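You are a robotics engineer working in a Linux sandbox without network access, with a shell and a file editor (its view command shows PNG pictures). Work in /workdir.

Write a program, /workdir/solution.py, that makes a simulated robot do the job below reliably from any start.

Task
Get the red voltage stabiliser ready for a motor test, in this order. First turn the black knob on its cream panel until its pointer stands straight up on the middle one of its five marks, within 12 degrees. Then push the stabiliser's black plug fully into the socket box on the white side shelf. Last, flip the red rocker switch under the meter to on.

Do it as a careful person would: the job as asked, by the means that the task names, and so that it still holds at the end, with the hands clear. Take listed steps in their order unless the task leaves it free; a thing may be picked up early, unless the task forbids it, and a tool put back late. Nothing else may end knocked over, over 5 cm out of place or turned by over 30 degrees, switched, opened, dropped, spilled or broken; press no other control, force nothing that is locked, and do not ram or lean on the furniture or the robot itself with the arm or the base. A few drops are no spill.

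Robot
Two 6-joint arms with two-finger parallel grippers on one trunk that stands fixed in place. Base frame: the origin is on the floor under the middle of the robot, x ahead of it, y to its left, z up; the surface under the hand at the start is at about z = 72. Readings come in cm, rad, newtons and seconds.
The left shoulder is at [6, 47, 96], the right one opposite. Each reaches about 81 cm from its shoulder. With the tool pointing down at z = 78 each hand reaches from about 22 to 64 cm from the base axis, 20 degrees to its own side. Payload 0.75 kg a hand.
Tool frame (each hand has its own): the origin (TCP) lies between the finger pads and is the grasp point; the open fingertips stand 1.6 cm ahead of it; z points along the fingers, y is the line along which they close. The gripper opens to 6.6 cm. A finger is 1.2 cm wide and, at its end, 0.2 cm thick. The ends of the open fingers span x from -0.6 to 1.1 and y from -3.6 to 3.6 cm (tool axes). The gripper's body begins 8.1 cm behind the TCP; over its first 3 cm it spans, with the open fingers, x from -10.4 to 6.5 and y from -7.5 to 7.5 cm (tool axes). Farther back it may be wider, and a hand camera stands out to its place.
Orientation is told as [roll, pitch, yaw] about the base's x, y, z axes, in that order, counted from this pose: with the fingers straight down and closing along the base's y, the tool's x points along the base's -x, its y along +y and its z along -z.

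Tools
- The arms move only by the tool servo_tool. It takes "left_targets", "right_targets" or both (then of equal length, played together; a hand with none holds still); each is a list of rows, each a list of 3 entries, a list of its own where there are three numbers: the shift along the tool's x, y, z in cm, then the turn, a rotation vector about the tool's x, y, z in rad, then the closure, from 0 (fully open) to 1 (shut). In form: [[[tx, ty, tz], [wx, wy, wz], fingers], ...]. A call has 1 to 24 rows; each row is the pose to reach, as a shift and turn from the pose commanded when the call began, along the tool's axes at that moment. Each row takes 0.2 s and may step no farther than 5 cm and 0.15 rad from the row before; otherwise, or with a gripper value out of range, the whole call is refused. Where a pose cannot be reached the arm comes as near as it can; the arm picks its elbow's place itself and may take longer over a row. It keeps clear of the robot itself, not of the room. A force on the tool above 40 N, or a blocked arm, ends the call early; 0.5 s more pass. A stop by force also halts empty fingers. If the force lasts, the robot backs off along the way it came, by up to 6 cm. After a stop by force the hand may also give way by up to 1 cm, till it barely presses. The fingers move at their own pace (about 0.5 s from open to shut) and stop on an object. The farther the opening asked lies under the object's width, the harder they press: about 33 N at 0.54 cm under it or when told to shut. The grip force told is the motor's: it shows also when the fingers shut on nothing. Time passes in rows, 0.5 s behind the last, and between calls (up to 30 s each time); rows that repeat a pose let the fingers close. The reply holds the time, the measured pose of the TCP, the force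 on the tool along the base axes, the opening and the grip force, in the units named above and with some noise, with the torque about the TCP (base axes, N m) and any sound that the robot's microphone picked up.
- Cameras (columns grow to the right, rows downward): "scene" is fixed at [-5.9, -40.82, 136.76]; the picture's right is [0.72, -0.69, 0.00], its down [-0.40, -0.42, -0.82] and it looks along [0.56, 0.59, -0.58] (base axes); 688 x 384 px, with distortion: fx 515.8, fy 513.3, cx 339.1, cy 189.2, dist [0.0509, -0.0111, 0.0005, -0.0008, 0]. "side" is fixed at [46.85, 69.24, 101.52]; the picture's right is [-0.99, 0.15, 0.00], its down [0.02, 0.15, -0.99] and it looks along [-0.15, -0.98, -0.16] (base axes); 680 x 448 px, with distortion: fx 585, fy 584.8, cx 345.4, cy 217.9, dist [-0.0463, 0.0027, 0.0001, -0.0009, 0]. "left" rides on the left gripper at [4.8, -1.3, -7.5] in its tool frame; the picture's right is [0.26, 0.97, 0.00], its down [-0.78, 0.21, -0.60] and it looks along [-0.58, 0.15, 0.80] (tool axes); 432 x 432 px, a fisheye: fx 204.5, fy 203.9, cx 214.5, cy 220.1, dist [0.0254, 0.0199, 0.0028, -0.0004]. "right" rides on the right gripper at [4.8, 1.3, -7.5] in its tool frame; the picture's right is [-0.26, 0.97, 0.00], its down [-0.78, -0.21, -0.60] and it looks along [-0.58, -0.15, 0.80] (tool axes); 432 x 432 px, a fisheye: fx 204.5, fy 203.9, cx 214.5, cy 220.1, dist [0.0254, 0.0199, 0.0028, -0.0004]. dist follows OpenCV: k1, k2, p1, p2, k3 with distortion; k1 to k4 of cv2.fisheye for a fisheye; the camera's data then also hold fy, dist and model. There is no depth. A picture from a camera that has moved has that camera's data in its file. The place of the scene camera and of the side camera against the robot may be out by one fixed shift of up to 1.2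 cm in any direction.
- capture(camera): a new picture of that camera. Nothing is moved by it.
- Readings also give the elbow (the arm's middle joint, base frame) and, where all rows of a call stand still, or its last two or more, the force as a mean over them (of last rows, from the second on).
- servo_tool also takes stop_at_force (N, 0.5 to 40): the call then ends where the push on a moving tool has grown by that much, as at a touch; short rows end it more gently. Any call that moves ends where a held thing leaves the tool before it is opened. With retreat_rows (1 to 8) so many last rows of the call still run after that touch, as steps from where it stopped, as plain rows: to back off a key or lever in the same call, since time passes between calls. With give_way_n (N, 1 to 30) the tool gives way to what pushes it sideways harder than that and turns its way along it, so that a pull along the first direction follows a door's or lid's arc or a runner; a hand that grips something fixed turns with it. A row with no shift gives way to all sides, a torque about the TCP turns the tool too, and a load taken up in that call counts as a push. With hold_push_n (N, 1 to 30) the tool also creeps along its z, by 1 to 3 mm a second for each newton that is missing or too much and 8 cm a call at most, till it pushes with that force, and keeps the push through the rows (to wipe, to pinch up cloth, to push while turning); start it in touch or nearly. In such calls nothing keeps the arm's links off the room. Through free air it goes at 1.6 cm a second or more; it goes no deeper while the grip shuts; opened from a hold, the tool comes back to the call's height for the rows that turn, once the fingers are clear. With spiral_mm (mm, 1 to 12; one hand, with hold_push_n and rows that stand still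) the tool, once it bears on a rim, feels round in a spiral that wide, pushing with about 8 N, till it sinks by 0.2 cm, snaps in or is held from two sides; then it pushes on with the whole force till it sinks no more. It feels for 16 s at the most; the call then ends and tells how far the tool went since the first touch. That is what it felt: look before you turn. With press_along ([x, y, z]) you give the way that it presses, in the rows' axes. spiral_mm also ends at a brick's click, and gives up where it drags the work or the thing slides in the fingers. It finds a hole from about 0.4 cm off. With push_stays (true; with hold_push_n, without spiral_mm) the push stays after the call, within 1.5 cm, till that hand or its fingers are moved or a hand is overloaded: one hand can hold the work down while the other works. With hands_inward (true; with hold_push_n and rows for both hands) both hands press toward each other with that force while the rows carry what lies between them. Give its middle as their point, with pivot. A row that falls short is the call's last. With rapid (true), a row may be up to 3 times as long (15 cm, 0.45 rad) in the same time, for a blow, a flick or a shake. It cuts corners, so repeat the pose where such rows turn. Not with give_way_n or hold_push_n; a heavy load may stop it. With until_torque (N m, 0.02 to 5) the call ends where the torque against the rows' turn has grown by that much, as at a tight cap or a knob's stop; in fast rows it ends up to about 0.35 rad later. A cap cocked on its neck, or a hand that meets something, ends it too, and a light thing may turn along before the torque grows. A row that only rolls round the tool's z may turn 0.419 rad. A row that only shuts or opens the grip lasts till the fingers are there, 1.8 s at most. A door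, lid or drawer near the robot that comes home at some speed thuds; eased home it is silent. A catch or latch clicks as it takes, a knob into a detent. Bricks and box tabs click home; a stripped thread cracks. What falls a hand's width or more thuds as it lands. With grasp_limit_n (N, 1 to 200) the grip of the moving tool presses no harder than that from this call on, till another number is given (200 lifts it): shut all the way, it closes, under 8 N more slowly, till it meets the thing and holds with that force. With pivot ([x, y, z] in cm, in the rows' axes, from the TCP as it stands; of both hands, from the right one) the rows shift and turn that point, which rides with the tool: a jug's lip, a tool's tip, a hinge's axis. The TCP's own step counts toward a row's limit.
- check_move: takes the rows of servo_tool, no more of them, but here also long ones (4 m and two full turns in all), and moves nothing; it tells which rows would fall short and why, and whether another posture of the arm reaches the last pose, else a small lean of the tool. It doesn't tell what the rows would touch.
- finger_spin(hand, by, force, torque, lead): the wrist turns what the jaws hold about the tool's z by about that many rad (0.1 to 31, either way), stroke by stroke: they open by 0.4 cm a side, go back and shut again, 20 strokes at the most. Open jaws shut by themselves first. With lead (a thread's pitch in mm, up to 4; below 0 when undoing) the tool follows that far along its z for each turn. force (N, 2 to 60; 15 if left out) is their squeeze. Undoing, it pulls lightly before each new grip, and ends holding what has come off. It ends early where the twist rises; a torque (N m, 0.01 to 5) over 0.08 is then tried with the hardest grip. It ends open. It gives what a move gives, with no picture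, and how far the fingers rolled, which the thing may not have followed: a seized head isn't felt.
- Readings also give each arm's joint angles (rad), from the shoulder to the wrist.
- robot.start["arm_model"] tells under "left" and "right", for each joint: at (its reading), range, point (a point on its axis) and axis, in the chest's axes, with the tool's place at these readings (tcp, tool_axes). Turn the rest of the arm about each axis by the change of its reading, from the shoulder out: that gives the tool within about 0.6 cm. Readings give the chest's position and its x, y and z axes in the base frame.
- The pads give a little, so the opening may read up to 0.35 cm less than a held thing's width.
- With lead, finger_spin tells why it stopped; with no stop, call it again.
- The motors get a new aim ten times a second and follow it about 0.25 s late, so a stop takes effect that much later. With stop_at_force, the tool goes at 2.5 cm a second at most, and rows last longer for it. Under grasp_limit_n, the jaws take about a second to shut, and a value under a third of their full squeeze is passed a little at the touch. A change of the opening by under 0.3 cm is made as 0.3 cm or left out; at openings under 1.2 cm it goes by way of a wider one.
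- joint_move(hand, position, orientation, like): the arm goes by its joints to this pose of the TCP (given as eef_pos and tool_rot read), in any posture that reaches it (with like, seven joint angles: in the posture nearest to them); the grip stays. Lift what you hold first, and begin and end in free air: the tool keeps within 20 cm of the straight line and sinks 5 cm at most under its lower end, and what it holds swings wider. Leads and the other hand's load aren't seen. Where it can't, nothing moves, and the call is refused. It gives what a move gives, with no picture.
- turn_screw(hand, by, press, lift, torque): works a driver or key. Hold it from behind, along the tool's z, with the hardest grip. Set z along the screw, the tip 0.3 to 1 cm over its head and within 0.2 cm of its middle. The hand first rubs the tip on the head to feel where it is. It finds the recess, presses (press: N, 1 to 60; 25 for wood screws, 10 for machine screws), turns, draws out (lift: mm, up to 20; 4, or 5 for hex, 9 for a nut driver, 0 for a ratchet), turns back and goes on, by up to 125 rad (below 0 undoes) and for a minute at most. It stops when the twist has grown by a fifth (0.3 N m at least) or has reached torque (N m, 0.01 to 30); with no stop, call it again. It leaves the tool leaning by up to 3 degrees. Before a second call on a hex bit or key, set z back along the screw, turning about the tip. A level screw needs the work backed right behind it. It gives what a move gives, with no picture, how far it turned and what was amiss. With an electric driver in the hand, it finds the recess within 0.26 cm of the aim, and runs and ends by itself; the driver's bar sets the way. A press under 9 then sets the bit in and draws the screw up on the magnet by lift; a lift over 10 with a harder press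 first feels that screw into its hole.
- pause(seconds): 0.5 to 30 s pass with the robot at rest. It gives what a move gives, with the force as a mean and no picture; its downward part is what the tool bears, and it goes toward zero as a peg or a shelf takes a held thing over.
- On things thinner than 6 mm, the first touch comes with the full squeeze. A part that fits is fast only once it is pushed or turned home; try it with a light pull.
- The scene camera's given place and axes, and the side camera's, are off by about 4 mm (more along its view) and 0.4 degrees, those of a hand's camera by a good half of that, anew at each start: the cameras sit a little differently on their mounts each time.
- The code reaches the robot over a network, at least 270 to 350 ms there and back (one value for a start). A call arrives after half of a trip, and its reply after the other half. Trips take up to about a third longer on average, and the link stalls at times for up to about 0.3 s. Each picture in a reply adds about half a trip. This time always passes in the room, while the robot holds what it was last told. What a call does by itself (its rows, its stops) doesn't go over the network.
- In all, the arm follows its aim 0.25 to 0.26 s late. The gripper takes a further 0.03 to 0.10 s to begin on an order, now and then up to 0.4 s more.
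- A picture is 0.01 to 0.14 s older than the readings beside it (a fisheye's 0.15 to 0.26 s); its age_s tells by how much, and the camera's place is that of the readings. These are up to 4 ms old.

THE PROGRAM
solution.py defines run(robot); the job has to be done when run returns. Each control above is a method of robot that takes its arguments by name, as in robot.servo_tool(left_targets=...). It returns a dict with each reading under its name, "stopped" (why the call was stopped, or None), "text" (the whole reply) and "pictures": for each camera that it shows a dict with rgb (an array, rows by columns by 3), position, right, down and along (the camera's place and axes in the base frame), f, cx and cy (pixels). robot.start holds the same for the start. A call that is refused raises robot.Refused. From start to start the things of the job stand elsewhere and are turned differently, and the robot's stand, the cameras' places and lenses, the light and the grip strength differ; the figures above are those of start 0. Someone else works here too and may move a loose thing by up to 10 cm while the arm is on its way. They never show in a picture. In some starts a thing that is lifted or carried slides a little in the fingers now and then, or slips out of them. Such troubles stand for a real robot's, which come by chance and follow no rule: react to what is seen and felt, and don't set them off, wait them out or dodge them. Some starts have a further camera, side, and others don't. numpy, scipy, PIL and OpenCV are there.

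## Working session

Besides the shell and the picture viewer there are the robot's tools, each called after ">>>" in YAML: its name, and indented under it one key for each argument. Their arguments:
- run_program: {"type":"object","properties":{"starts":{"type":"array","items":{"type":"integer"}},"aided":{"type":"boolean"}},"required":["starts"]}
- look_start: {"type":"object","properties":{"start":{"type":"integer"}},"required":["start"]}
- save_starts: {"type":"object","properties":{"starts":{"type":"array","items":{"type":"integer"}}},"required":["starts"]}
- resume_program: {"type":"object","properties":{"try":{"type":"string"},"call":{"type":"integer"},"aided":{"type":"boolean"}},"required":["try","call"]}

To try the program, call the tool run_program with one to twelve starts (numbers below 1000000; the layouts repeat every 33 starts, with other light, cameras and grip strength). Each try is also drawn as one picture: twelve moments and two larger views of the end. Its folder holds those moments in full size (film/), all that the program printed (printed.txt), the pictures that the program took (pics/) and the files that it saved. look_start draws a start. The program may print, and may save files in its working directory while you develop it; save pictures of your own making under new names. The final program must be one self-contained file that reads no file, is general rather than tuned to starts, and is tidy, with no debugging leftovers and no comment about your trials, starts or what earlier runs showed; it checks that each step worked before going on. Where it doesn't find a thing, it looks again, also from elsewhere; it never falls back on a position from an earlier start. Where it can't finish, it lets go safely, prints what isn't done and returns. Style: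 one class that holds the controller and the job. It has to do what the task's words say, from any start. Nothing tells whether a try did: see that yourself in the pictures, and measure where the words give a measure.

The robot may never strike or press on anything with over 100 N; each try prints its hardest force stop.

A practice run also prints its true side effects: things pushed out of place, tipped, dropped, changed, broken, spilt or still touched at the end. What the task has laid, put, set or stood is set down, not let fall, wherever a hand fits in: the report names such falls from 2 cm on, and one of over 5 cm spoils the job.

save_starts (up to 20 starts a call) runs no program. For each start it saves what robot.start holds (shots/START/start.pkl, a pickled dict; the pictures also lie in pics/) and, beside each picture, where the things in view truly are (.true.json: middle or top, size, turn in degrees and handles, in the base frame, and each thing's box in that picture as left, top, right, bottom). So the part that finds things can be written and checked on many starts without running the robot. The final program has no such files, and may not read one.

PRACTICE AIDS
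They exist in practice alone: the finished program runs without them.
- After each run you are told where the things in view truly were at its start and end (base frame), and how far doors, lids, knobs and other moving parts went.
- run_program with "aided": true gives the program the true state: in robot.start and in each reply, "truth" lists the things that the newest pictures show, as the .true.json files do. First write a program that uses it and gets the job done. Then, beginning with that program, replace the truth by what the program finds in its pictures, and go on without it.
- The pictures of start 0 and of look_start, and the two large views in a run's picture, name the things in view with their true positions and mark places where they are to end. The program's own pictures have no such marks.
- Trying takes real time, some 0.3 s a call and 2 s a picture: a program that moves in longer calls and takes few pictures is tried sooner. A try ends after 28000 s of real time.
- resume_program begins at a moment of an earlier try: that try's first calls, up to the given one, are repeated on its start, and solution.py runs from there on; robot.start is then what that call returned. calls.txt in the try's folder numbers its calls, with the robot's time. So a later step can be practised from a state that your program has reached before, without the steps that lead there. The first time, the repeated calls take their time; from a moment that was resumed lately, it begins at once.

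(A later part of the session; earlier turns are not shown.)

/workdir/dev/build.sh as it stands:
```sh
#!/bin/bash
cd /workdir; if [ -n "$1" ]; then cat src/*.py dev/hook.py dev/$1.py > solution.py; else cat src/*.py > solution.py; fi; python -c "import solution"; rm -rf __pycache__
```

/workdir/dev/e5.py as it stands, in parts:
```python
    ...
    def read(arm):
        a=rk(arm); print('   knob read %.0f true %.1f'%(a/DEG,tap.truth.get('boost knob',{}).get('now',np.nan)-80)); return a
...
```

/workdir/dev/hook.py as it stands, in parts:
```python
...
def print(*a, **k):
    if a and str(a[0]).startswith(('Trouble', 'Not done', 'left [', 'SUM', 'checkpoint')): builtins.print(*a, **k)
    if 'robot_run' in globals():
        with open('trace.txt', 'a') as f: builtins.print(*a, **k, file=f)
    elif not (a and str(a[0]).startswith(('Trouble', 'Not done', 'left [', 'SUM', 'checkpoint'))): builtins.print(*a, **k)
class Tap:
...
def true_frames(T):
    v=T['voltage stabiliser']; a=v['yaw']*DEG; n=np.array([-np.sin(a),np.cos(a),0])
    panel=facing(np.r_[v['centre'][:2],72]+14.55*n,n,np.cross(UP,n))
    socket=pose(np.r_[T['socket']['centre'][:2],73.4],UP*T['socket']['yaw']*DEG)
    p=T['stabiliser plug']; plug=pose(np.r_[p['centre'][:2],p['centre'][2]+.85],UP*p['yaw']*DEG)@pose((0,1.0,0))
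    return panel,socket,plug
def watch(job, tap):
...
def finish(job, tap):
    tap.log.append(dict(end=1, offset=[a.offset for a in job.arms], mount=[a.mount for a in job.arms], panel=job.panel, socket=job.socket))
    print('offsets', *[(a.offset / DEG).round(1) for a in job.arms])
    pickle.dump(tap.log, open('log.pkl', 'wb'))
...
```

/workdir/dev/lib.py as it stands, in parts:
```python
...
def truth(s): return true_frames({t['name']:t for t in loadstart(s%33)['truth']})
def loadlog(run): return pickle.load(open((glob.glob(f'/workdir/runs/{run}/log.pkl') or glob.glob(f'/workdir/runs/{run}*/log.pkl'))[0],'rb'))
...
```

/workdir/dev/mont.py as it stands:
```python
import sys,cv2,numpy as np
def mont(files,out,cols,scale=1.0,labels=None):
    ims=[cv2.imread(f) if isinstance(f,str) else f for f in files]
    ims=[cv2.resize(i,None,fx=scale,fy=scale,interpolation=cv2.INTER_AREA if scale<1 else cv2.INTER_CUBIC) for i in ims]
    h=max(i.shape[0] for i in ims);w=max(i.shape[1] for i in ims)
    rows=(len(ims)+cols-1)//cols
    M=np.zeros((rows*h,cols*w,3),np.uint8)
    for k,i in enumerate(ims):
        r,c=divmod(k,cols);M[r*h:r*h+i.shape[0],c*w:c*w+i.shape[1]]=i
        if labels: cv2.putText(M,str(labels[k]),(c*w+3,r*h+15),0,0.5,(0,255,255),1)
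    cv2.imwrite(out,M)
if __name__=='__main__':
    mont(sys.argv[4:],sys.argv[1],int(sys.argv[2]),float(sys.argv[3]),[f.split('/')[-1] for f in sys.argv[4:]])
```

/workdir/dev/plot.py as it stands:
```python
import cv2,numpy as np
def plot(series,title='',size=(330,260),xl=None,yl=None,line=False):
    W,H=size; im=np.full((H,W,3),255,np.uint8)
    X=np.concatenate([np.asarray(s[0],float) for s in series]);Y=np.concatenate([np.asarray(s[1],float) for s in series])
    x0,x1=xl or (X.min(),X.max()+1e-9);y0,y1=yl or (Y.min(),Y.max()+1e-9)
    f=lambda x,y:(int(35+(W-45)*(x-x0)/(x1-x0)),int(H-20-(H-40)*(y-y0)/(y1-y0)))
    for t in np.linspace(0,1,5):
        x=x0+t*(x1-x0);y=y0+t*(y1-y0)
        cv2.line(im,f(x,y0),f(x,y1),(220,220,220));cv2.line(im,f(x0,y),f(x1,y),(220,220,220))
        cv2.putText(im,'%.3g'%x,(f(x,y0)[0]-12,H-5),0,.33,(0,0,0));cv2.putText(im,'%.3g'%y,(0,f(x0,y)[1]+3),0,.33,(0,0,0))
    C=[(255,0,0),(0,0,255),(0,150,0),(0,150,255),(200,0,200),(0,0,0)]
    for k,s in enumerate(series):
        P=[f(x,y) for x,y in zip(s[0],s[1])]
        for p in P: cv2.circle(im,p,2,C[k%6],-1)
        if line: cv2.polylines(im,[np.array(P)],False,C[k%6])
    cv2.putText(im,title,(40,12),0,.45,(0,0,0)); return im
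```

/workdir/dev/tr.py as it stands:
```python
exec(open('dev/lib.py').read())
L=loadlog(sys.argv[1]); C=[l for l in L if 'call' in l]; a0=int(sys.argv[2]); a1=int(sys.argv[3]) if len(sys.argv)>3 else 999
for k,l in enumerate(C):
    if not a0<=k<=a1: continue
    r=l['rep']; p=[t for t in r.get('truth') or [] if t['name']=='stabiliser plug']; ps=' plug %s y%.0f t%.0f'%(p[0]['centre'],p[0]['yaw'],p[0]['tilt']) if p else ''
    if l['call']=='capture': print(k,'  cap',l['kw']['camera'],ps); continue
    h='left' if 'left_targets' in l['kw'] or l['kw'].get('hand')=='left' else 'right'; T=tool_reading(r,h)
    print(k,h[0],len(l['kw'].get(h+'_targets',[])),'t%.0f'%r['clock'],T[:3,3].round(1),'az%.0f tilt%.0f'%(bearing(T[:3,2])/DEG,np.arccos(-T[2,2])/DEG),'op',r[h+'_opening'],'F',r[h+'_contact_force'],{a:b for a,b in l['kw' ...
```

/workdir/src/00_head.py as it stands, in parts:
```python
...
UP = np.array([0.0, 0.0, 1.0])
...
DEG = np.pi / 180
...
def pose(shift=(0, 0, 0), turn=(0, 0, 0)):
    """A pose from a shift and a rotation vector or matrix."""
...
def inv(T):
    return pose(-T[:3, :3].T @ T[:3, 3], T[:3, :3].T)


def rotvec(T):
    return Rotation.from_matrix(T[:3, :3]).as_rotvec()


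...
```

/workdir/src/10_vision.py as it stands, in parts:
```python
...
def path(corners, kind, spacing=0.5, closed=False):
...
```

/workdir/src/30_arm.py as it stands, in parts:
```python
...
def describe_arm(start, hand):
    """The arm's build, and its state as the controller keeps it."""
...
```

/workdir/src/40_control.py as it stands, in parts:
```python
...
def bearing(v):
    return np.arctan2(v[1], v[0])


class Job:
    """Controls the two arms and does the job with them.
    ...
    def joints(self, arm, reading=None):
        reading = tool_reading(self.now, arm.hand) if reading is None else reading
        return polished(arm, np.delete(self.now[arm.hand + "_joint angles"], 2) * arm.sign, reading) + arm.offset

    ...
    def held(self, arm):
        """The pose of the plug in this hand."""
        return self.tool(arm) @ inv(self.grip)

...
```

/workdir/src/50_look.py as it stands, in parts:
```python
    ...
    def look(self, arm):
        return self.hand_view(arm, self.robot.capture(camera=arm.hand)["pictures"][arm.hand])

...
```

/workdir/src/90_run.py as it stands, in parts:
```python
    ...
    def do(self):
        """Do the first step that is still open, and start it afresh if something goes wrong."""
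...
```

```bash
cd /workdir && for s in 42 47; do echo == $s; awk '/> take_plug/{f=1} f' runs/023_start$s/trace.txt | awk '/> switch_on/{exit} {print}' | cut -c1-150; done
```

```text
== 42
> take_plug left call 41
   fit#60 plug q=0.76 moved [0.14 0.05 0.07] [ 0.7 -0.6 -1.4]
   fit#63 plug q=0.73 moved [ 0.01 -0.09  0.05] [-0.3 -0.   0.2]
   fit#68 plug q=0.56 moved [-0.04 -0.04 -1.08] [ 7.7 -0.6  1.3]
   fit#69 plug q=0.73 moved [-0.01 -0.   -1.59] [ 0.1 -0.9 -0.4]
   fit#75 plug q=0.73 moved [ 0.01  0.04 -0.08] [-1.1 -1.2 -1.7]
   fit#76 socket q=0.85 moved [ 0.1  -0.04 -0.03] [ 0.   0.1 -0.1]
   fit#80 plug q=0.71 moved [ 0.02 -0.   -0.  ] [-0.1 -1.1 -1.7]
   fit#81 socket q=0.86 moved [ 0.02 -0.03 -0.01] [ 0.1  0.  -0.2]
> push_plug left call 57
   fit#93 plug q=0.72 moved [ 0.03 -0.43  0.21] [-16.7  -0.7  -1.1]
   fit#94 socket q=0.77 moved [ 0.05 -0.   -0.01] [-0.   0.  -0.1]
Trouble: the left arm can't follow a straight line
> stand_plug left call 68
> survey call 78
> plug_in call 78
> find_plug left call 80
   fit#109 plug q=0.72 moved [-0.    0.   -0.03] [ 7.  -0.5 -2.2]
> confirm_plug left call 82
   fit#112 plug q=0.72 moved [-0.    0.   -0.03] [ 7.  -0.5 -2.2]
   fit#113 plug q=0.65 moved [-0.03 -0.52  0.7 ] [-2.7 -1.5  1.1]
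   fit#114 plug q=0.58 moved [ 0.01 -0.03 -0.03] [-3.6 -1.   1.4]
   fit#115 plug q=0.65 moved [0.16 0.51 0.49] [-2.5 -1.4 -0.1]
> take_plug left call 84
   fit#118 plug q=0.78 moved [ 0.35 -0.05  0.11] [ 1.7  0.7 -2.3]
   fit#121 plug q=0.79 moved [-0.05 -0.17  0.13] [-0.4 -0.4  0.6]
   fit#126 plug q=0.71 moved [-0.03  0.21 -0.06] [-0.2 -1.3  3.3]
   fit#130 plug q=0.77 moved [ 0.    0.02 -0.04] [-0.1 -1.1  2.1]
   fit#131 socket q=0.77 moved [ 0.01 -0.   -0.02] [0.2 0.1 0. ]
   fit#134 plug q=0.76 moved [-0.03  0.04 -0.03] [ 1.7 -1.3  2.1]
   fit#135 socket q=0.82 moved [0.03 0.12 0.11] [ 0.  -0.6 -0.1]
> push_plug left call 97
   fit#149 plug q=0.71 moved [-0.   -0.08  0.06] [-3.9 -0.4  1.6]
   fit#150 socket q=0.81 moved [-0.02 -0.04 -0.01] [ 0.2 -0.  -0.1]
   fit#155 plug q=0.73 moved [-0.04  0.12 -0.07] [ 3.4 -0.9  0.6]
   fit#156 socket q=0.80 moved [-0.01 -0.06 -0.06] [0.2 0.3 0. ]
   fit#159 plug q=0.71 moved [-0.03 -0.05  0.04] [-1.3 -0.8  1. ]
   fit#160 socket q=0.80 moved [ 0.01 -0.03 -0.06] [ 0.2  0.2 -0.2]
> push_plug left call 116
   [call 123 servo_tool stopped: stopped in row 4 (left hand): the force on the tool passed its limit at 40 N (the readings are from after the stop); 
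   fit#172 plug q=0.70 moved [ 0.07 -0.14 -0.14] [-1.2 -1.5 -0.7]
== 47
> take_plug left call 42
   fit#61 plug q=0.69 moved [-0.06 -0.29  0.18] [-4.5 -0.6 -1.5]
   fit#64 plug q=0.71 moved [-0.01  0.13 -0.08] [ 0.5 -0.1  0.2]
   fit#69 plug q=0.67 moved [ 0.03  0.08 -0.02] [-0.2 -1.2  0.9]
   fit#70 plug q=0.66 moved [ 0.04  0.09 -0.03] [-0.2 -1.1  0.8]
   fit#75 plug q=0.74 moved [-0.02  0.14 -0.48] [-2.9 -0.5 -0.3]
   fit#76 socket q=0.77 moved [-0.02 -0.02  0.  ] [ 0.4 -0.1 -0.2]
> push_plug left call 54
   fit#88 plug q=0.71 moved [ 0.   -0.11  0.23] [-2.9  0.1 -0.2]
   fit#89 socket q=0.75 moved [-0.02  0.   -0.03] [ 0.3  0.  -0. ]
   fit#92 plug q=0.67 moved [-0.  0. -0.] [ 0.   0.  -0.3]
   fit#93 plug q=0.67 moved [ 0.  0. -0.] [ 0.   0.  -0.3]
   fit#94 socket q=0.77 moved [-0.07 -0.1   0.05] [-0.1  0.3  0. ]
> push_plug left call 67
   [call 74 servo_tool stopped: stopped in row 5 (left hand): the force on the tool passed its limit at 40 N (the readings are from after the stop); t
   fit#105 plug q=0.72 moved [ 0.01 -0.01 -0.  ] [-0.1  0.3 -0.7]
   fit#106 socket q=0.74 moved [-0.02 -0.03 -0.  ] [ 0.1  0.  -0.2]
   fit#110 plug q=0.72 moved [-0.01  0.03 -0.01] [ 0.3  0.2 -0.1]
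   fit#111 socket q=0.78 moved [-0.01 -0.05 -0.06] [0.1 0.2 0. ]
> push_plug left call 80
   fit#120 plug q=0.72 moved [ 0.01 -0.03  0.01] [-0.2  0.4 -0.5]
   fit#121 socket q=0.76 moved [-0.02  0.02 -0.01] [ 0.2  0.  -0.1]
   fit#124 plug q=0.69 moved [-0.    0.02 -0.  ] [ 0.2  0.2 -0.3]
   fit#125 socket q=0.83 moved [ 0.02 -0.02 -0.03] [-0.   0.2  0. ]
> push_plug left call 90
   fit#138 plug q=0.70 moved [-0.07 -0.13 -0.15] [-2.   0.8 -0.6]
```

```bash
cd /workdir && python dev/tr.py 023_start42 44 128 | cut -c1-200
```

```text
44 l 6 t123 [38.4 -9.2 77.7] az-71 tilt36 op 6.59 F [-13.3, 18.0, 6.0]   
45   cap left  plug [37.9, -10.3, 74.0] y-159 t1
46 l 6 t126 [ 38.8 -10.4  75.9] az-71 tilt36 op 6.59 F [-12.7, 20.2, 6.2]   
47 l 4 t128 [ 38.8 -10.4  75.9] az-71 tilt36 op 3.3 F [-9.0, 15.5, 4.6]   
48 l 7 t130 [ 38.7 -10.2  78.3] az-71 tilt35 op 3.28 F [7.6, -12.7, -8.8]   
49   cap left  plug [37.7, -9.9, 74.8] y-161 t2
50 l 20 t137 [57.4  6.9 81.2] az-46 tilt38 op 3.28 F [-17.8, 11.1, 2.5]   
51 l 4 t139 [57.4  6.9 80.5] az-46 tilt38 op 3.28 F [3.3, -3.1, 4.5]   
52 l 3 t140 [57.4  7.  80.3] az-46 tilt38 op 3.28 F [-5.4, 2.8, 4.4]   
53 l 3 t142 [57.5  7.1 80.3] az-46 tilt38 op 3.28 F [-1.3, 1.2, -2.7]   
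54   cap left  plug [56.5, 6.9, 76.8] y-135 t2
55 l 3 t145 [57.4  7.1 79.8] az-44 tilt39 op 3.28 F [2.9, -1.5, 4.5]   
56 l 3 t146 [57.6  7.3 79.7] az-44 tilt39 op 3.28 F [-18.9, 11.0, 4.8]   
57   cap left  plug [56.6, 7.0, 76.2] y-134 t3
58 l 4 t150 [57.4  7.2 78.6] az-44 tilt39 op 3.28 F [-4.2, 4.3, 4.2]   
59 l 3 t151 [57.6  7.2 78.8] az-44 tilt39 op 3.28 F [0.9, -2.0, -2.2]   
60 l 4 t153 [57.7  7.2 77.9] az-43 tilt39 op 3.28 F [1.1, -0.7, 4.7]   
61 l 4 t154 [57.7  7.2 77.4] az-44 tilt39 op 3.28 F [-6.9, 6.1, 8.7]   
62 l 4 t156 [57.8  7.1 77.4] az-43 tilt40 op 3.28 F [-9.4, 7.8, 11.0]   
63 l 4 t158 [57.9  7.1 77.3] az-43 tilt40 op 3.28 F [-18.5, 14.6, 13.4]   
64 l 5 t159 [58.   7.  77.3] az-43 tilt41 op 3.28 F [-5.5, 3.5, 13.6]   
65 l 6 t161 [57.9  7.  79.4] az-44 tilt40 op 3.28 F [13.8, -10.6, -11.6]   
66 l 4 t163 [57.5  7.3 80. ] az-44 tilt39 op 3.28 F [16.6, -13.4, -10.6]   
67 l 3 t164 [57.5  7.2 80.4] az-45 tilt39 op 3.28 F [5.9, -5.2, -9.4]   
68   cap left  plug [56.1, 7.2, 77.3] y-133 t14
69 l 6 t172 [52.3  5.8 82.5] az-46 tilt44 op 3.28 F [4.5, -1.6, 2.6]   
70 l 0 t173 [46.3  1.4 80.3] az-43 tilt54 op 3.28 F [3.7, -1.0, 4.3] {'hand': 'left', 'position': [46.31632093284908, 1.236192832428932, 80.71353346818353], 'like': [0.8838990126487631, 0.731243881590
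71 l 3 t174 [44.4  1.2 78.3] az-41 tilt54 op 3.28 F [3.5, -1.0, 4.7]   
72 l 5 t176 [44.6  0.9 77. ] az-42 tilt56 op 3.28 F [-9.2, 10.4, 11.2]   
73 l 3 t178 [44.6  0.8 77.1] az-42 tilt56 op 3.28 F [3.7, -6.6, 1.2]   
74 l 4 t180 [44.6  0.9 77. ] az-42 tilt56 op 6.57 F [4.8, -6.0, -0.9]   
75 l 8 t182 [42.   3.5 78.4] az-41 tilt55 op 6.57 F [9.4, -11.3, -11.0]   
76 l 5 t184 [42.8  6.7 83.9] az-45 tilt49 op 6.57 F [8.6, -11.2, -10.3]   
77 l 0 t185 [42.4 10.8 88.9] az-47 tilt43 op 6.57 F [10.9, -9.6, -7.6] {'hand': 'left', 'position': [42.54923290176646, 10.828456721072206, 90.87163541547102], 'like': [0.7642391071779528, 0.265673546
78 l 15 t189 [ 26.5  37.9 103.7] az-32 tilt14 op 6.57 F [10.7, -5.3, 2.8]   
79   cap scene  plug [43.7, -0.2, 73.9] y-154 t6
80   cap side  plug [43.7, -0.2, 73.9] y-154 t6
81 l 19 t199 [41.3  4.7 83.7] az-52 tilt28 op 6.57 F [-9.5, 11.4, 3.7]   
82   cap left  plug [43.7, -0.2, 73.9] y-154 t6
83 l 10 t209 [41.3  0.6 79.3] az-10 tilt33 op 6.57 F [-7.5, 16.7, 4.9]   
84   cap left  plug [43.7, -0.2, 73.9] y-154 t6
85 l 20 t217 [44.   3.  79.7] az-73 tilt43 op 6.57 F [2.4, -1.9, 4.6]   
86   cap left  plug [43.7, -0.2, 73.9] y-154 t6
87 l 6 t221 [44.2  1.  77.8] az-74 tilt45 op 6.57 F [-9.0, 8.1, 8.0]   
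88   cap left  plug [43.7, -0.2, 73.9] y-154 t6
89 l 5 t224 [44.7 -0.2 76.2] az-74 tilt44 op 6.57 F [-10.4, 12.1, 7.3]   
90 l 4 t226 [44.8 -0.3 76.2] az-74 tilt44 op 3.36 F [-8.0, 5.7, 6.7]   
91 l 6 t228 [44.6 -0.2 78.9] az-74 tilt44 op 3.34 F [11.3, -12.6, -11.0]   
92   cap left  plug [43.8, -0.3, 76.6] y-160 t6
93 l 12 t232 [57.3  7.2 79.6] az-49 tilt38 op 3.34 F [-18.1, 11.6, 4.4]   
94 l 4 t234 [57.4  7.2 78.8] az-49 tilt38 op 3.34 F [-14.3, 7.7, 5.9]   
95   cap left  plug [56.6, 6.9, 76.9] y-135 t2
96 l 4 t237 [57.5  7.4 78. ] az-48 tilt38 op 3.34 F [2.2, -0.1, 5.0]   
97   cap left  plug [56.6, 7.0, 76.1] y-134 t2
98 l 3 t240 [57.3  7.3 77.4] az-48 tilt37 op 3.34 F [-18.0, 13.1, 4.9]   
99 l 4 t242 [57.4  7.3 76.5] az-48 tilt37 op 3.34 F [-15.4, 9.5, 6.1]   
100 l 3 t244 [57.3  7.4 76.4] az-48 tilt36 op 3.34 F [11.8, -8.3, -3.5]   
101 l 3 t245 [57.3  7.4 76.4] az-48 tilt36 op 3.34 F [-7.8, 4.1, -2.6]   
102 l 3 t246 [57.3  7.4 76.4] az-48 tilt36 op 3.34 F [0.5, -1.7, -2.4]   
103 l 4 t248 [57.5  7.3 75.9] az-47 tilt37 op 3.34 F [-4.6, 2.2, 6.1]   
104 l 3 t249 [57.5  7.3 75.9] az-47 tilt37 op 3.34 F [-8.7, 4.7, 10.4]   
105 l 4 t251 [57.6  7.2 75.8] az-47 tilt37 op 3.32 F [-26.4, 16.3, 15.2]   
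106 l 4 t253 [57.7  7.2 75.8] az-47 tilt38 op 3.32 F [-13.4, 10.3, 17.6]   
107 l 6 t255 [57.6  7.2 78.3] az-48 tilt37 op 3.32 F [16.7, -11.9, -11.1]   
108 l 3 t256 [57.2  7.4 78.7] az-48 tilt36 op 3.32 F [5.1, -4.1, -8.7]   
109 l 3 t257 [57.4  7.2 78.9] az-48 tilt37 op 3.32 F [-18.8, 11.3, 5.1]   
110   cap left  plug [56.5, 7.0, 77.1] y-135 t2
111 l 4 t261 [57.7  7.2 78.3] az-48 tilt41 op 3.32 F [4.3, -2.8, 5.3]   
112 l 3 t262 [57.6  7.2 78.3] az-48 tilt41 op 3.32 F [8.6, -5.9, -1.2]   
113 l 3 t264 [57.5  7.3 78.1] az-48 tilt41 op 3.32 F [9.9, -6.7, -2.1]   
114   cap left  plug [56.6, 6.9, 76.2] y-134 t2
115 l 4 t267 [57.4  7.3 78. ] az-47 tilt37 op 3.32 F [-16.8, 12.1, 4.6]   
116   cap left  plug [56.5, 7.0, 76.2] y-134 t1
117 l 4 t270 [57.5  7.4 77.2] az-47 tilt38 op 3.32 F [2.6, -4.0, 5.1]   
118 l 4 t272 [57.6  7.3 76.4] az-47 tilt38 op 3.32 F [-11.9, 7.8, 4.9]   
119 l 3 t274 [57.5  7.4 76.2] az-47 tilt38 op 3.32 F [-3.6, 3.0, 3.9]   
120 l 4 t275 [57.6  7.3 75.8] az-47 tilt39 op 3.32 F [-20.6, 12.7, 12.5]   
121 l 4 t277 [57.6  7.2 75.8] az-47 tilt39 op 3.32 F [-18.2, 11.4, 14.9]   
122 l 4 t278 [57.7  7.2 75.8] az-47 tilt39 op 3.32 F [-25.0, 16.7, 19.4]   
123 l 5 t280 [57.7  7.2 75.8] az-47 tilt39 op 3.3 F [-1.9, 1.9, 2.2]  ['heard: snap'] stopped in row 4 (left hand): the force on the tool passed its limit a
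124 l 3 t281 [57.6  7.2 75.8] az-47 tilt39 op 3.3 F [-2.1, 0.9, -8.2]   
125 l 4 t283 [57.8  7.2 76. ] az-47 tilt39 op 6.59 F [12.1, -7.8, -9.4]   
126 l 8 t286 [56.4  8.8 80.6] az-46 tilt41 op 6.59 F [18.2, -11.5, -8.5]   
127   cap left  plug [56.6, 7.0, 73.9] y-134 t0
128 l 20 t292 [ 26.4  38.  104. ] az-31 tilt15 op 6.59 F [11.4, -5.5, 3.8]   
```

```bash
cd /workdir && python dev/tr.py 023_start47 46 103 | cut -c1-200
```

```text
46   cap left  plug [34.9, -13.3, 74.0] y-139 t2
47 l 6 t128 [ 36.1 -13.1  75.4] az-46 tilt32 op 6.59 F [-11.9, 26.9, 6.4]   
48 l 4 t130 [ 36.3 -13.1  75.4] az-46 tilt32 op 3.3 F [-3.3, 10.2, 5.4]   
49 l 6 t132 [ 36.2 -13.   77.6] az-46 tilt32 op 3.3 F [6.5, -17.5, -9.9]   
50   cap left  plug [35.0, -13.1, 76.3] y-139 t3
51 l 19 t138 [50.   6.4 79. ] az-46 tilt35 op 3.3 F [13.8, -15.6, -9.1]   
52 l 4 t140 [50.2  6.4 78.5] az-46 tilt36 op 3.3 F [-3.1, 0.7, 5.3]   
53 l 3 t142 [50.2  6.4 78.1] az-46 tilt36 op 3.3 F [-3.6, 1.3, 5.1]   
54   cap left  plug [49.7, 6.9, 76.4] y-135 t1
55 l 4 t145 [50.   6.4 77.1] az-47 tilt39 op 3.3 F [4.5, -3.6, 4.4]   
56 l 4 t147 [49.8  6.4 76. ] az-47 tilt38 op 3.3 F [-10.2, 6.9, 8.1]   
57 l 3 t148 [49.8  6.3 76.1] az-48 tilt39 op 3.3 F [-4.9, 1.9, -1.4]   
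58 l 3 t150 [50.   6.4 76.1] az-48 tilt39 op 3.3 F [-1.5, -2.0, -1.9]   
59 l 4 t152 [49.7  6.1 75.3] az-48 tilt39 op 3.3 F [-10.7, 6.8, 8.6]   
60 l 3 t153 [49.8  6.  75.3] az-49 tilt39 op 3.3 F [-8.1, 7.3, 12.0]   
61 l 3 t154 [49.9  6.  75.3] az-48 tilt39 op 3.3 F [-19.2, 14.1, 17.9]   
62 l 4 t156 [49.9  6.  75.3] az-49 tilt39 op 3.3 F [-21.3, 17.3, 22.8]   
63 l 6 t158 [50.   6.2 77.7] az-48 tilt39 op 3.3 F [12.8, -9.8, -12.0]   
64 l 4 t160 [50.   6.5 78.6] az-47 tilt38 op 3.3 F [13.2, -11.0, -11.2]   
65   cap left  plug [49.5, 7.1, 77.1] y-134 t1
66 l 4 t164 [50.   5.8 78. ] az-50 tilt43 op 3.3 F [1.6, -1.3, 2.2]   
67   cap left  plug [49.8, 7.1, 76.2] y-134 t2
68 l 4 t168 [49.8  5.3 77.2] az-51 tilt43 op 3.3 F [-7.0, 5.9, 10.0]   
69 l 3 t170 [50.   5.4 77.4] az-50 tilt44 op 3.3 F [6.8, -5.4, -12.7]   
70 l 4 t172 [50.1  5.2 76.6] az-50 tilt45 op 3.3 F [-7.8, 6.5, 10.9]   
71 l 3 t173 [50.1  5.2 76.6] az-50 tilt45 op 3.3 F [-1.2, 1.8, 0.9]   
72 l 4 t175 [50.4  5.  76.1] az-50 tilt46 op 3.3 F [-6.8, 6.1, 10.0]   
73 l 3 t176 [50.5  5.1 75.7] az-50 tilt46 op 3.3 F [-2.9, 2.6, 5.8]   
74 l 6 t178 [49.9  5.4 76.7] az-50 tilt44 op 3.3 F [-7.5, 4.2, 8.9]   stopped in row 5 (left hand): the force on the tool passed its limit a
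75 l 6 t180 [49.7  5.8 77.8] az-50 tilt42 op 3.3 F [5.3, -6.1, -12.8]   
76 l 3 t182 [49.9  5.7 78.6] az-50 tilt43 op 3.3 F [3.9, -5.4, -8.4]   
77   cap left  plug [49.8, 6.9, 76.8] y-134 t2
78 l 3 t185 [49.7  5.7 77.3] az-50 tilt43 op 3.3 F [-4.9, 5.2, 8.6]   
79 l 3 t187 [49.9  5.5 78.1] az-50 tilt44 op 3.3 F [4.4, -2.4, -9.3]   
80   cap left  plug [49.7, 6.8, 76.2] y-133 t3
81 l 4 t190 [50.   5.2 77.2] az-51 tilt44 op 3.3 F [-10.8, 6.7, 9.7]   
82 l 4 t192 [50.2  5.  76.5] az-51 tilt44 op 3.3 F [-8.2, 6.1, 11.5]   
83 l 4 t194 [50.5  4.9 75.9] az-51 tilt45 op 3.3 F [-7.4, 5.6, 11.1]   
84 l 3 t195 [50.5  4.9 75.6] az-50 tilt46 op 3.3 F [-4.2, 2.5, 8.9]   
85 l 6 t197 [50.2  5.4 77.6] az-50 tilt43 op 3.3 F [9.8, -6.7, -13.7]   
86 l 4 t199 [49.9  5.6 78.7] az-50 tilt42 op 3.3 F [10.3, -8.8, -12.6]   
87 l 3 t201 [49.9  5.8 78.6] az-50 tilt42 op 3.3 F [7.5, -6.0, -5.1]   
88   cap left  plug [49.7, 7.0, 76.9] y-134 t2
89 l 4 t204 [49.8  5.6 78. ] az-50 tilt43 op 3.3 F [-5.4, 4.6, 7.6]   
90   cap left  plug [49.6, 6.9, 76.1] y-134 t2
91 l 4 t208 [49.9  5.4 77.5] az-51 tilt44 op 3.3 F [1.6, -0.7, 1.2]   
92 l 4 t210 [50.1  5.3 76.7] az-51 tilt45 op 3.3 F [-8.1, 5.9, 10.7]   
93 l 3 t211 [50.1  5.3 76.7] az-51 tilt45 op 3.3 F [7.8, -8.0, -14.4]   
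94 l 3 t213 [50.1  5.3 76.8] az-51 tilt45 op 3.3 F [1.4, -0.3, -3.5]   
95 l 3 t214 [50.   5.3 76.7] az-51 tilt45 op 3.3 F [-3.8, 2.4, 5.4]   
96 l 4 t216 [50.3  5.1 76.5] az-50 tilt46 op 3.3 F [-13.2, 11.7, 18.9]   
97 l 4 t218 [50.4  5.1 76.5] az-50 tilt47 op 3.3 F [-14.3, 12.8, 20.6]   
98 l 4 t219 [50.6  5.  76.5] az-50 tilt47 op 3.3 F [-20.0, 19.9, 28.7]  ['heard: snap'] 
99 l 3 t221 [50.3  5.1 76.4] az-49 tilt47 op 3.3 F [9.6, -9.6, -17.2]   
100 l 4 t223 [50.5  5.1 77. ] az-49 tilt47 op 6.59 F [6.4, -5.9, -10.2]   
101 l 8 t226 [49.   7.1 81.8] az-48 tilt48 op 6.59 F [9.9, -11.6, -11.6]   
102   cap left  plug [49.5, 7.0, 73.9] y-135 t0
103 l 24 t232 [ 26.1  39.  104.3] az-21 tilt12 op 6.59 F [9.6, -5.2, 4.6]   
```

```bash
cd /workdir && cat > dev/p1.py <<'EOF'
exec(open('dev/lib.py').read())
import re
for d in sorted(glob.glob('runs/02[0-9]_start*')):
    if not any(os.path.basename(d).startswith(p) for p in sys.argv[1:]): continue
    t=open(d+'/trace.txt').read(); calls=[int(x) for x in re.findall(r'> push_plug left call (\d+)',t)]
    L=loadlog(os.path.basename(d)); C=[l for l in L if 'call' in l]; arm=describe_arm(L[0]['rep'],'left'); off=L[-1]['offset'][0]
    for c in calls:
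        q=np.delete(C[c]['rep']['left_joint angles'],2)*arm.sign
        seq=[]
        k=c+1; snap=False
        while C[k]['call']!='capture':
            r=C[k]['rep']; 
            if r['left_opening']>4: break
            s='snap' in r['text']; snap|=s
            seq.append('%.1f/%d%s%s'%(r['left_eef_pos'][2]-C[c]['rep']['left_eef_pos'][2],r['left_contact_force'][2],'S' if s else '','!' if r['stopped'] else ''))
            if s: break
            k+=1
        p=[t for t in C[c]['rep'].get('truth') or [] if t['name']=='stabiliser plug']
        print(os.path.basename(d),c,'q3 %.2f q4 %.2f (true %.2f)'%(q[3],q[4],q[4]+off[4]),'yaw',round(p[0]['yaw']) if p else None,' '.join(seq))
EOF
python dev/p1.py 02
```

```text
Traceback (most recent call last):
  File "/workdir/dev/p1.py", line 5, in <module>
    t=open(d+'/trace.txt').read(); calls=[int(x) for x in re.findall(r'> push_plug left call (\d+)',t)]
      ~~~~^^^^^^^^^^^^^^^^
FileNotFoundError: [Errno 2] No such file or directory: 'runs/020_start0/trace.txt'
```

```bash
cd /workdir && sed -i "s#t=open(d+'/trace.txt').read()#t=open(d+('/trace.txt' if os.path.exists(d+'/trace.txt') else '/printed.txt')).read()#" dev/p1.py && python dev/p1.py 02
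```

```text
Traceback (most recent call last):
  File "/workdir/dev/p1.py", line 8, in <module>
    q=np.delete(C[c]['rep']['left_joint angles'],2)*arm.sign
                ~~~~~~~~~~~^^^^^^^^^^^^^^^^^^^^^
KeyError: 'left_joint angles'
```

```bash
cd /workdir && sed -i "s#q=np.delete(C\[c\]\['rep'\]\['left_joint angles'\],2)#q=np.delete(C[c+1]['rep']['left_joint angles'],2)#; s#r\['left_eef_pos'\]\[2\]-C\[c\]\['rep'\]\['left_eef_pos'\]\[2\]#r['left_eef_pos'][2]-C[c+1]['rep']['left_eef_pos'][2]#" dev/p1.py && python dev/p1.py 02
```

```text
020_start0 56 q3 -0.36 q4 0.28 (true 0.30) yaw -134 0.0/6 0.3/-1 -1.2/7 -1.1/-10 -1.0/-9 -0.9/-2 -1.3/5 -1.4/12 -1.4/15 -1.5/19 -1.5/2! 1.9/-11 2.1/3 2.2/5 1.5/3
020_start0 74 q3 -0.51 q4 0.23 (true 0.24) yaw -135 0.0/7 -0.3/7 -1.1/7 -1.1/-12 -1.0/1 -1.2/3 -1.2/-8 -1.1/-12 -1.9/11S
020_start1 54 q3 -0.35 q4 0.28 (true 0.30) yaw -135 0.0/6 -1.0/6 -1.4/10 -1.5/13 -1.5/19 -1.5/22S
020_start3 120 q3 -0.42 q4 0.41 (true 0.41) yaw 45 0.0/5 -1.0/6 -0.9/-10 -0.8/5 -1.0/6 -1.0/-3 -0.9/-3 -1.3/10 -1.4/15 -1.4/17 -1.5/23S
021_start13 71 q3 -0.42 q4 0.43 (true 0.40) yaw -132 0.0/5 -0.4/-3 -0.2/0 -1.3/6 -1.3/-5 -1.1/1 -1.4/-2 -1.4/0 -1.2/0 -1.7/5 -1.7/9 -2.1/11S
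021_start15 50 q3 -1.81 q4 0.12 (true 0.15) yaw 44 0.0/9 -1.1/11 -1.6/18 -1.7/21 -1.8/27S
021_start2 57 q3 1.24 q4 0.43 (true 0.44) yaw 90 0.0/6 -1.0/5 -1.0/-11 -0.9/-2 -1.4/14 -1.4/21 -1.6/22S
021_start23 56 q3 -0.34 q4 0.19 (true 0.22) yaw -134 0.0/5 -0.9/9 -1.1/6 -1.5/13 -1.6/17 -1.6/21 -1.6/3S!
021_start29 74 q3 -0.37 q4 0.27 (true 0.28) yaw -135 0.0/6 -1.0/6 -1.9/7 -2.0/7 0.3/-11 1.3/-10 1.4/-8
021_start29 85 q3 -0.35 q4 0.27 (true 0.29) yaw -134 0.0/4 -0.6/5 -0.7/-11 -0.6/5 -0.8/5 -1.7/9S
021_start4 57 q3 -0.35 q4 0.27 (true 0.29) yaw 45 0.0/7 -0.9/7 -1.4/13 -1.5/15 -1.5/19 -1.5/23S
021_start5 59 q3 -0.45 q4 0.25 (true 0.21) yaw -135 0.0/5 -0.9/4 -1.0/-1 -1.0/-3 -1.8/7 -1.9/9 -1.9/8 -1.9/14 0.3/-11 1.2/-11 1.5/-10
021_start5 74 q3 -0.40 q4 0.26 (true 0.22) yaw -135 0.0/5 0.1/-9 -0.0/-9 -0.8/4 -1.2/5 -1.5/5 -0.9/-9 -1.3/6 -1.2/-10 -1.5/10 -1.6/17 -1.6/19S
021_start6 56 q3 -0.58 q4 0.27 (true 0.26) yaw -132 0.0/6 0.1/-3 -1.0/7 -0.9/-3 -0.9/-2 -1.3/12 -1.4/16 -1.4/21S
021_start7 54 q3 -0.27 q4 0.40 (true 0.38) yaw -135 0.0/5 -0.8/5 -1.0/4 -1.0/-2 -0.9/-1 -1.8/6 -2.0/7 -0.2/-11 1.0/-9 1.5/-8
021_start7 68 q3 -0.26 q4 0.41 (true 0.39) yaw -135 0.0/3 -1.1/5 -1.0/-1 -1.6/9S
021_start8 57 q3 -0.30 q4 0.37 (true 0.35) yaw -135 0.0/4 -0.1/-7 0.1/-8 -0.8/4 -1.0/6 -0.9/-1 -1.2/13 -1.3/16S
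022_start17 98 q3 -0.64 q4 -0.30 (true -0.33) yaw -90 0.0/7 -1.1/9 -1.1/-7 -1.1/-7 -1.1/-9 -1.0/-10 -1.0/-6 -1.5/29S
022_start29 54 q3 -0.69 q4 0.21 (true 0.23) yaw -134 0.0/8 -1.1/7 -1.9/12S
022_start3 66 q3 -0.36 q4 0.38 (true 0.37) yaw 52 0.0/4 -1.3/7 -1.3/-4 -1.3/-6 -1.2/-6 -1.0/0 -1.1/5 -1.8/7 -1.8/10 -1.8/11 -1.8/10 0.4/-9 1.1/-10 1.3/-8
022_start3 83 q3 -0.38 q4 0.39 (true 0.39) yaw 51 0.0/6 0.0/-11 -0.0/-10 -1.0/6 -1.1/-3 -1.1/6 -1.0/5 -1.2/6 -1.0/-1 -1.5/1 -1.7/11S
023_start42 57 q3 -0.24 q4 0.35 (true 0.33) yaw -134 0.0/4 0.2/-2 -0.7/4 -1.2/8 -1.3/11 -1.3/13 -1.4/13 0.7/-11 1.3/-10 1.7/-9
023_start42 97 q3 -0.32 q4 0.41 (true 0.39) yaw -134 0.0/4 -0.9/6 -1.0/-3 -1.0/-2 -1.0/-2 -1.5/6 -1.5/10 -1.6/15 -1.6/17 0.9/-11 1.3/-8 1.5/5
023_start42 116 q3 -0.36 q4 0.36 (true 0.34) yaw -134 0.0/5 -0.8/4 -1.0/3 -1.4/12 -1.4/14 -1.4/19 -1.5/2S!
023_start43 55 q3 -0.54 q4 0.26 (true 0.24) yaw 45 0.0/7 -0.9/7 -0.9/-3 -1.2/8 -1.6/11S
023_start44 55 q3 -0.76 q4 0.22 (true 0.22) yaw 45 0.0/7 -1.1/7 -1.5/14 -1.5/19 -1.6/22S
023_start45 55 q3 -0.77 q4 0.18 (true 0.15) yaw -134 0.0/8 -1.4/8 -1.4/-10 -1.3/-10 -1.1/-8 -1.8/8 -2.2/4 -0.9/7! 1.0/-11 1.5/-8
023_start45 70 q3 -0.78 q4 0.17 (true 0.14) yaw -135 0.0/5 0.3/-11 -0.5/7 -0.8/-5 -0.7/-13 -1.3/13 -1.3/17 -1.3/25S
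023_start47 54 q3 -0.33 q4 0.17 (true 0.10) yaw -135 0.0/4 -1.1/8 -1.0/-1 -1.0/-1 -1.8/8 -1.8/12 -1.8/17 -1.9/22 0.6/-12 1.4/-11
023_start47 67 q3 -1.24 q4 0.12 (true 0.05) yaw -134 0.0/10 0.2/-12 -0.6/10 -0.6/0 -1.1/10 -1.5/5 -0.5/8! 0.6/-12 1.3/-8
023_start47 80 q3 -1.19 q4 0.12 (true 0.06) yaw -133 0.0/9 -0.8/11 -1.3/11 -1.6/8 0.3/-13 1.4/-12 1.4/-5
023_start47 90 q3 -1.39 q4 0.12 (true 0.06) yaw -134 0.0/1 -0.8/10 -0.7/-14 -0.7/-3 -0.8/5 -1.0/18 -0.9/20 -0.9/28S
023_start49 59 q3 -0.26 q4 0.31 (true 0.30) yaw -134 0.0/5 -1.3/5 -1.2/-1 -1.1/-1 -1.9/6 -2.2/9 -1.2/3! 1.1/-11 1.5/-8
023_start49 71 q3 -0.35 q4 0.29 (true 0.27) yaw -134 0.0/5 0.2/0 -0.9/6 -0.8/-11 -0.8/-11 -0.9/-3 -0.9/-1 -1.7/7 -1.9/8 0.8/-11 1.8/-10
023_start49 86 q3 -0.31 q4 0.28 (true 0.27) yaw -134 0.0/6 -1.0/6 -1.0/-11 -1.2/-3 -1.2/-1 -1.1/-1 -2.1/7 -2.3/8 0.4/-11 1.6/-11 1.5/4
023_start49 101 q3 -0.21 q4 0.34 (true 0.32) yaw -135 0.0/6 -1.1/7 -0.9/-7 -0.9/-1 -1.0/-2 -1.0/-2 -1.0/-2 -1.4/12 -1.5/14S
023_start51 55 q3 -0.40 q4 0.27 (true 0.26) yaw 45 0.0/6 -1.0/6 -1.5/10 -1.5/15 -1.5/18 -1.6/24S
023_start52 66 q3 1.44 q4 0.48 (true 0.47) yaw -89 0.0/6 -0.9/6 -1.4/13 -1.4/18 -1.5/23S
023_start53 54 q3 -0.95 q4 0.18 (true 0.16) yaw 45 0.0/9 -1.0/8 -1.5/15 -1.5/19 -1.5/22S
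023_start54 54 q3 -0.23 q4 0.34 (true 0.33) yaw 44 0.0/6 -1.0/6 -1.0/-3 -1.1/-2 -1.1/-1 -1.2/0 -1.0/0 -1.9/4 -2.1/10 -1.5/0! 1.1/-9 1.2/-3 1.5/-7
023_start54 72 q3 -0.25 q4 0.38 (true 0.37) yaw 44 0.0/5 -1.0/6 -1.0/-9 -1.0/-2 -1.0/-1 -1.0/-2 -1.0/-1 -1.5/11 -1.5/16 -1.5/3! -1.6/4S!
```

```bash
cd /workdir && cat > dev/w2.py <<'EOF'
def run(robot):
    tap=Tap(robot); j=Job(tap); watch(j,tap)
    push0,drive0=j.push_plug,j.drive; state={}
    def push(arm,socket):
        state['s']=socket; note()
        try: push0(arm,socket)
        finally: state.clear()
    def note():
        view=j.look(j.left); d=inv(state['s'])@j.held(j.left)
        P,S,G=true_frames(tap.truth); S=S if (S[:3,0]@state['s'][:3,0])>0 else S@pose(turn=UP*np.pi); t=inv(S)@G
        print('   est',d[:3,3],(rotvec(d)/DEG).round(1),'true',t[:3,3],'yaw %.1f tilt %d'%(bearing(t[:3,0])/DEG,tap.truth['stabiliser plug']['tilt']),'F',j.now['left_contact_force'],j.heard,'q',j.joints(j.left)[3:])
    def drive(arm,path,free=True):
        r=drive0(arm,path,free)
        if state: note()
        return r
    j.push_plug,j.drive=push,drive
    j.switch_on=lambda:setattr(j,'powered',True)
    j.set_knob=lambda:setattr(j,'knob_set',True)
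    try: j.do()
    finally:
        finish(j,tap); t=open('trace.txt').read()
        print('SUM',{k:t.count('> '+k) for k in 'turn_knob find_plug confirm_plug restand_plug take_plug push_plug press_rocker'.split()})
EOF
dev/build.sh w2
```

```text
(no output)
```

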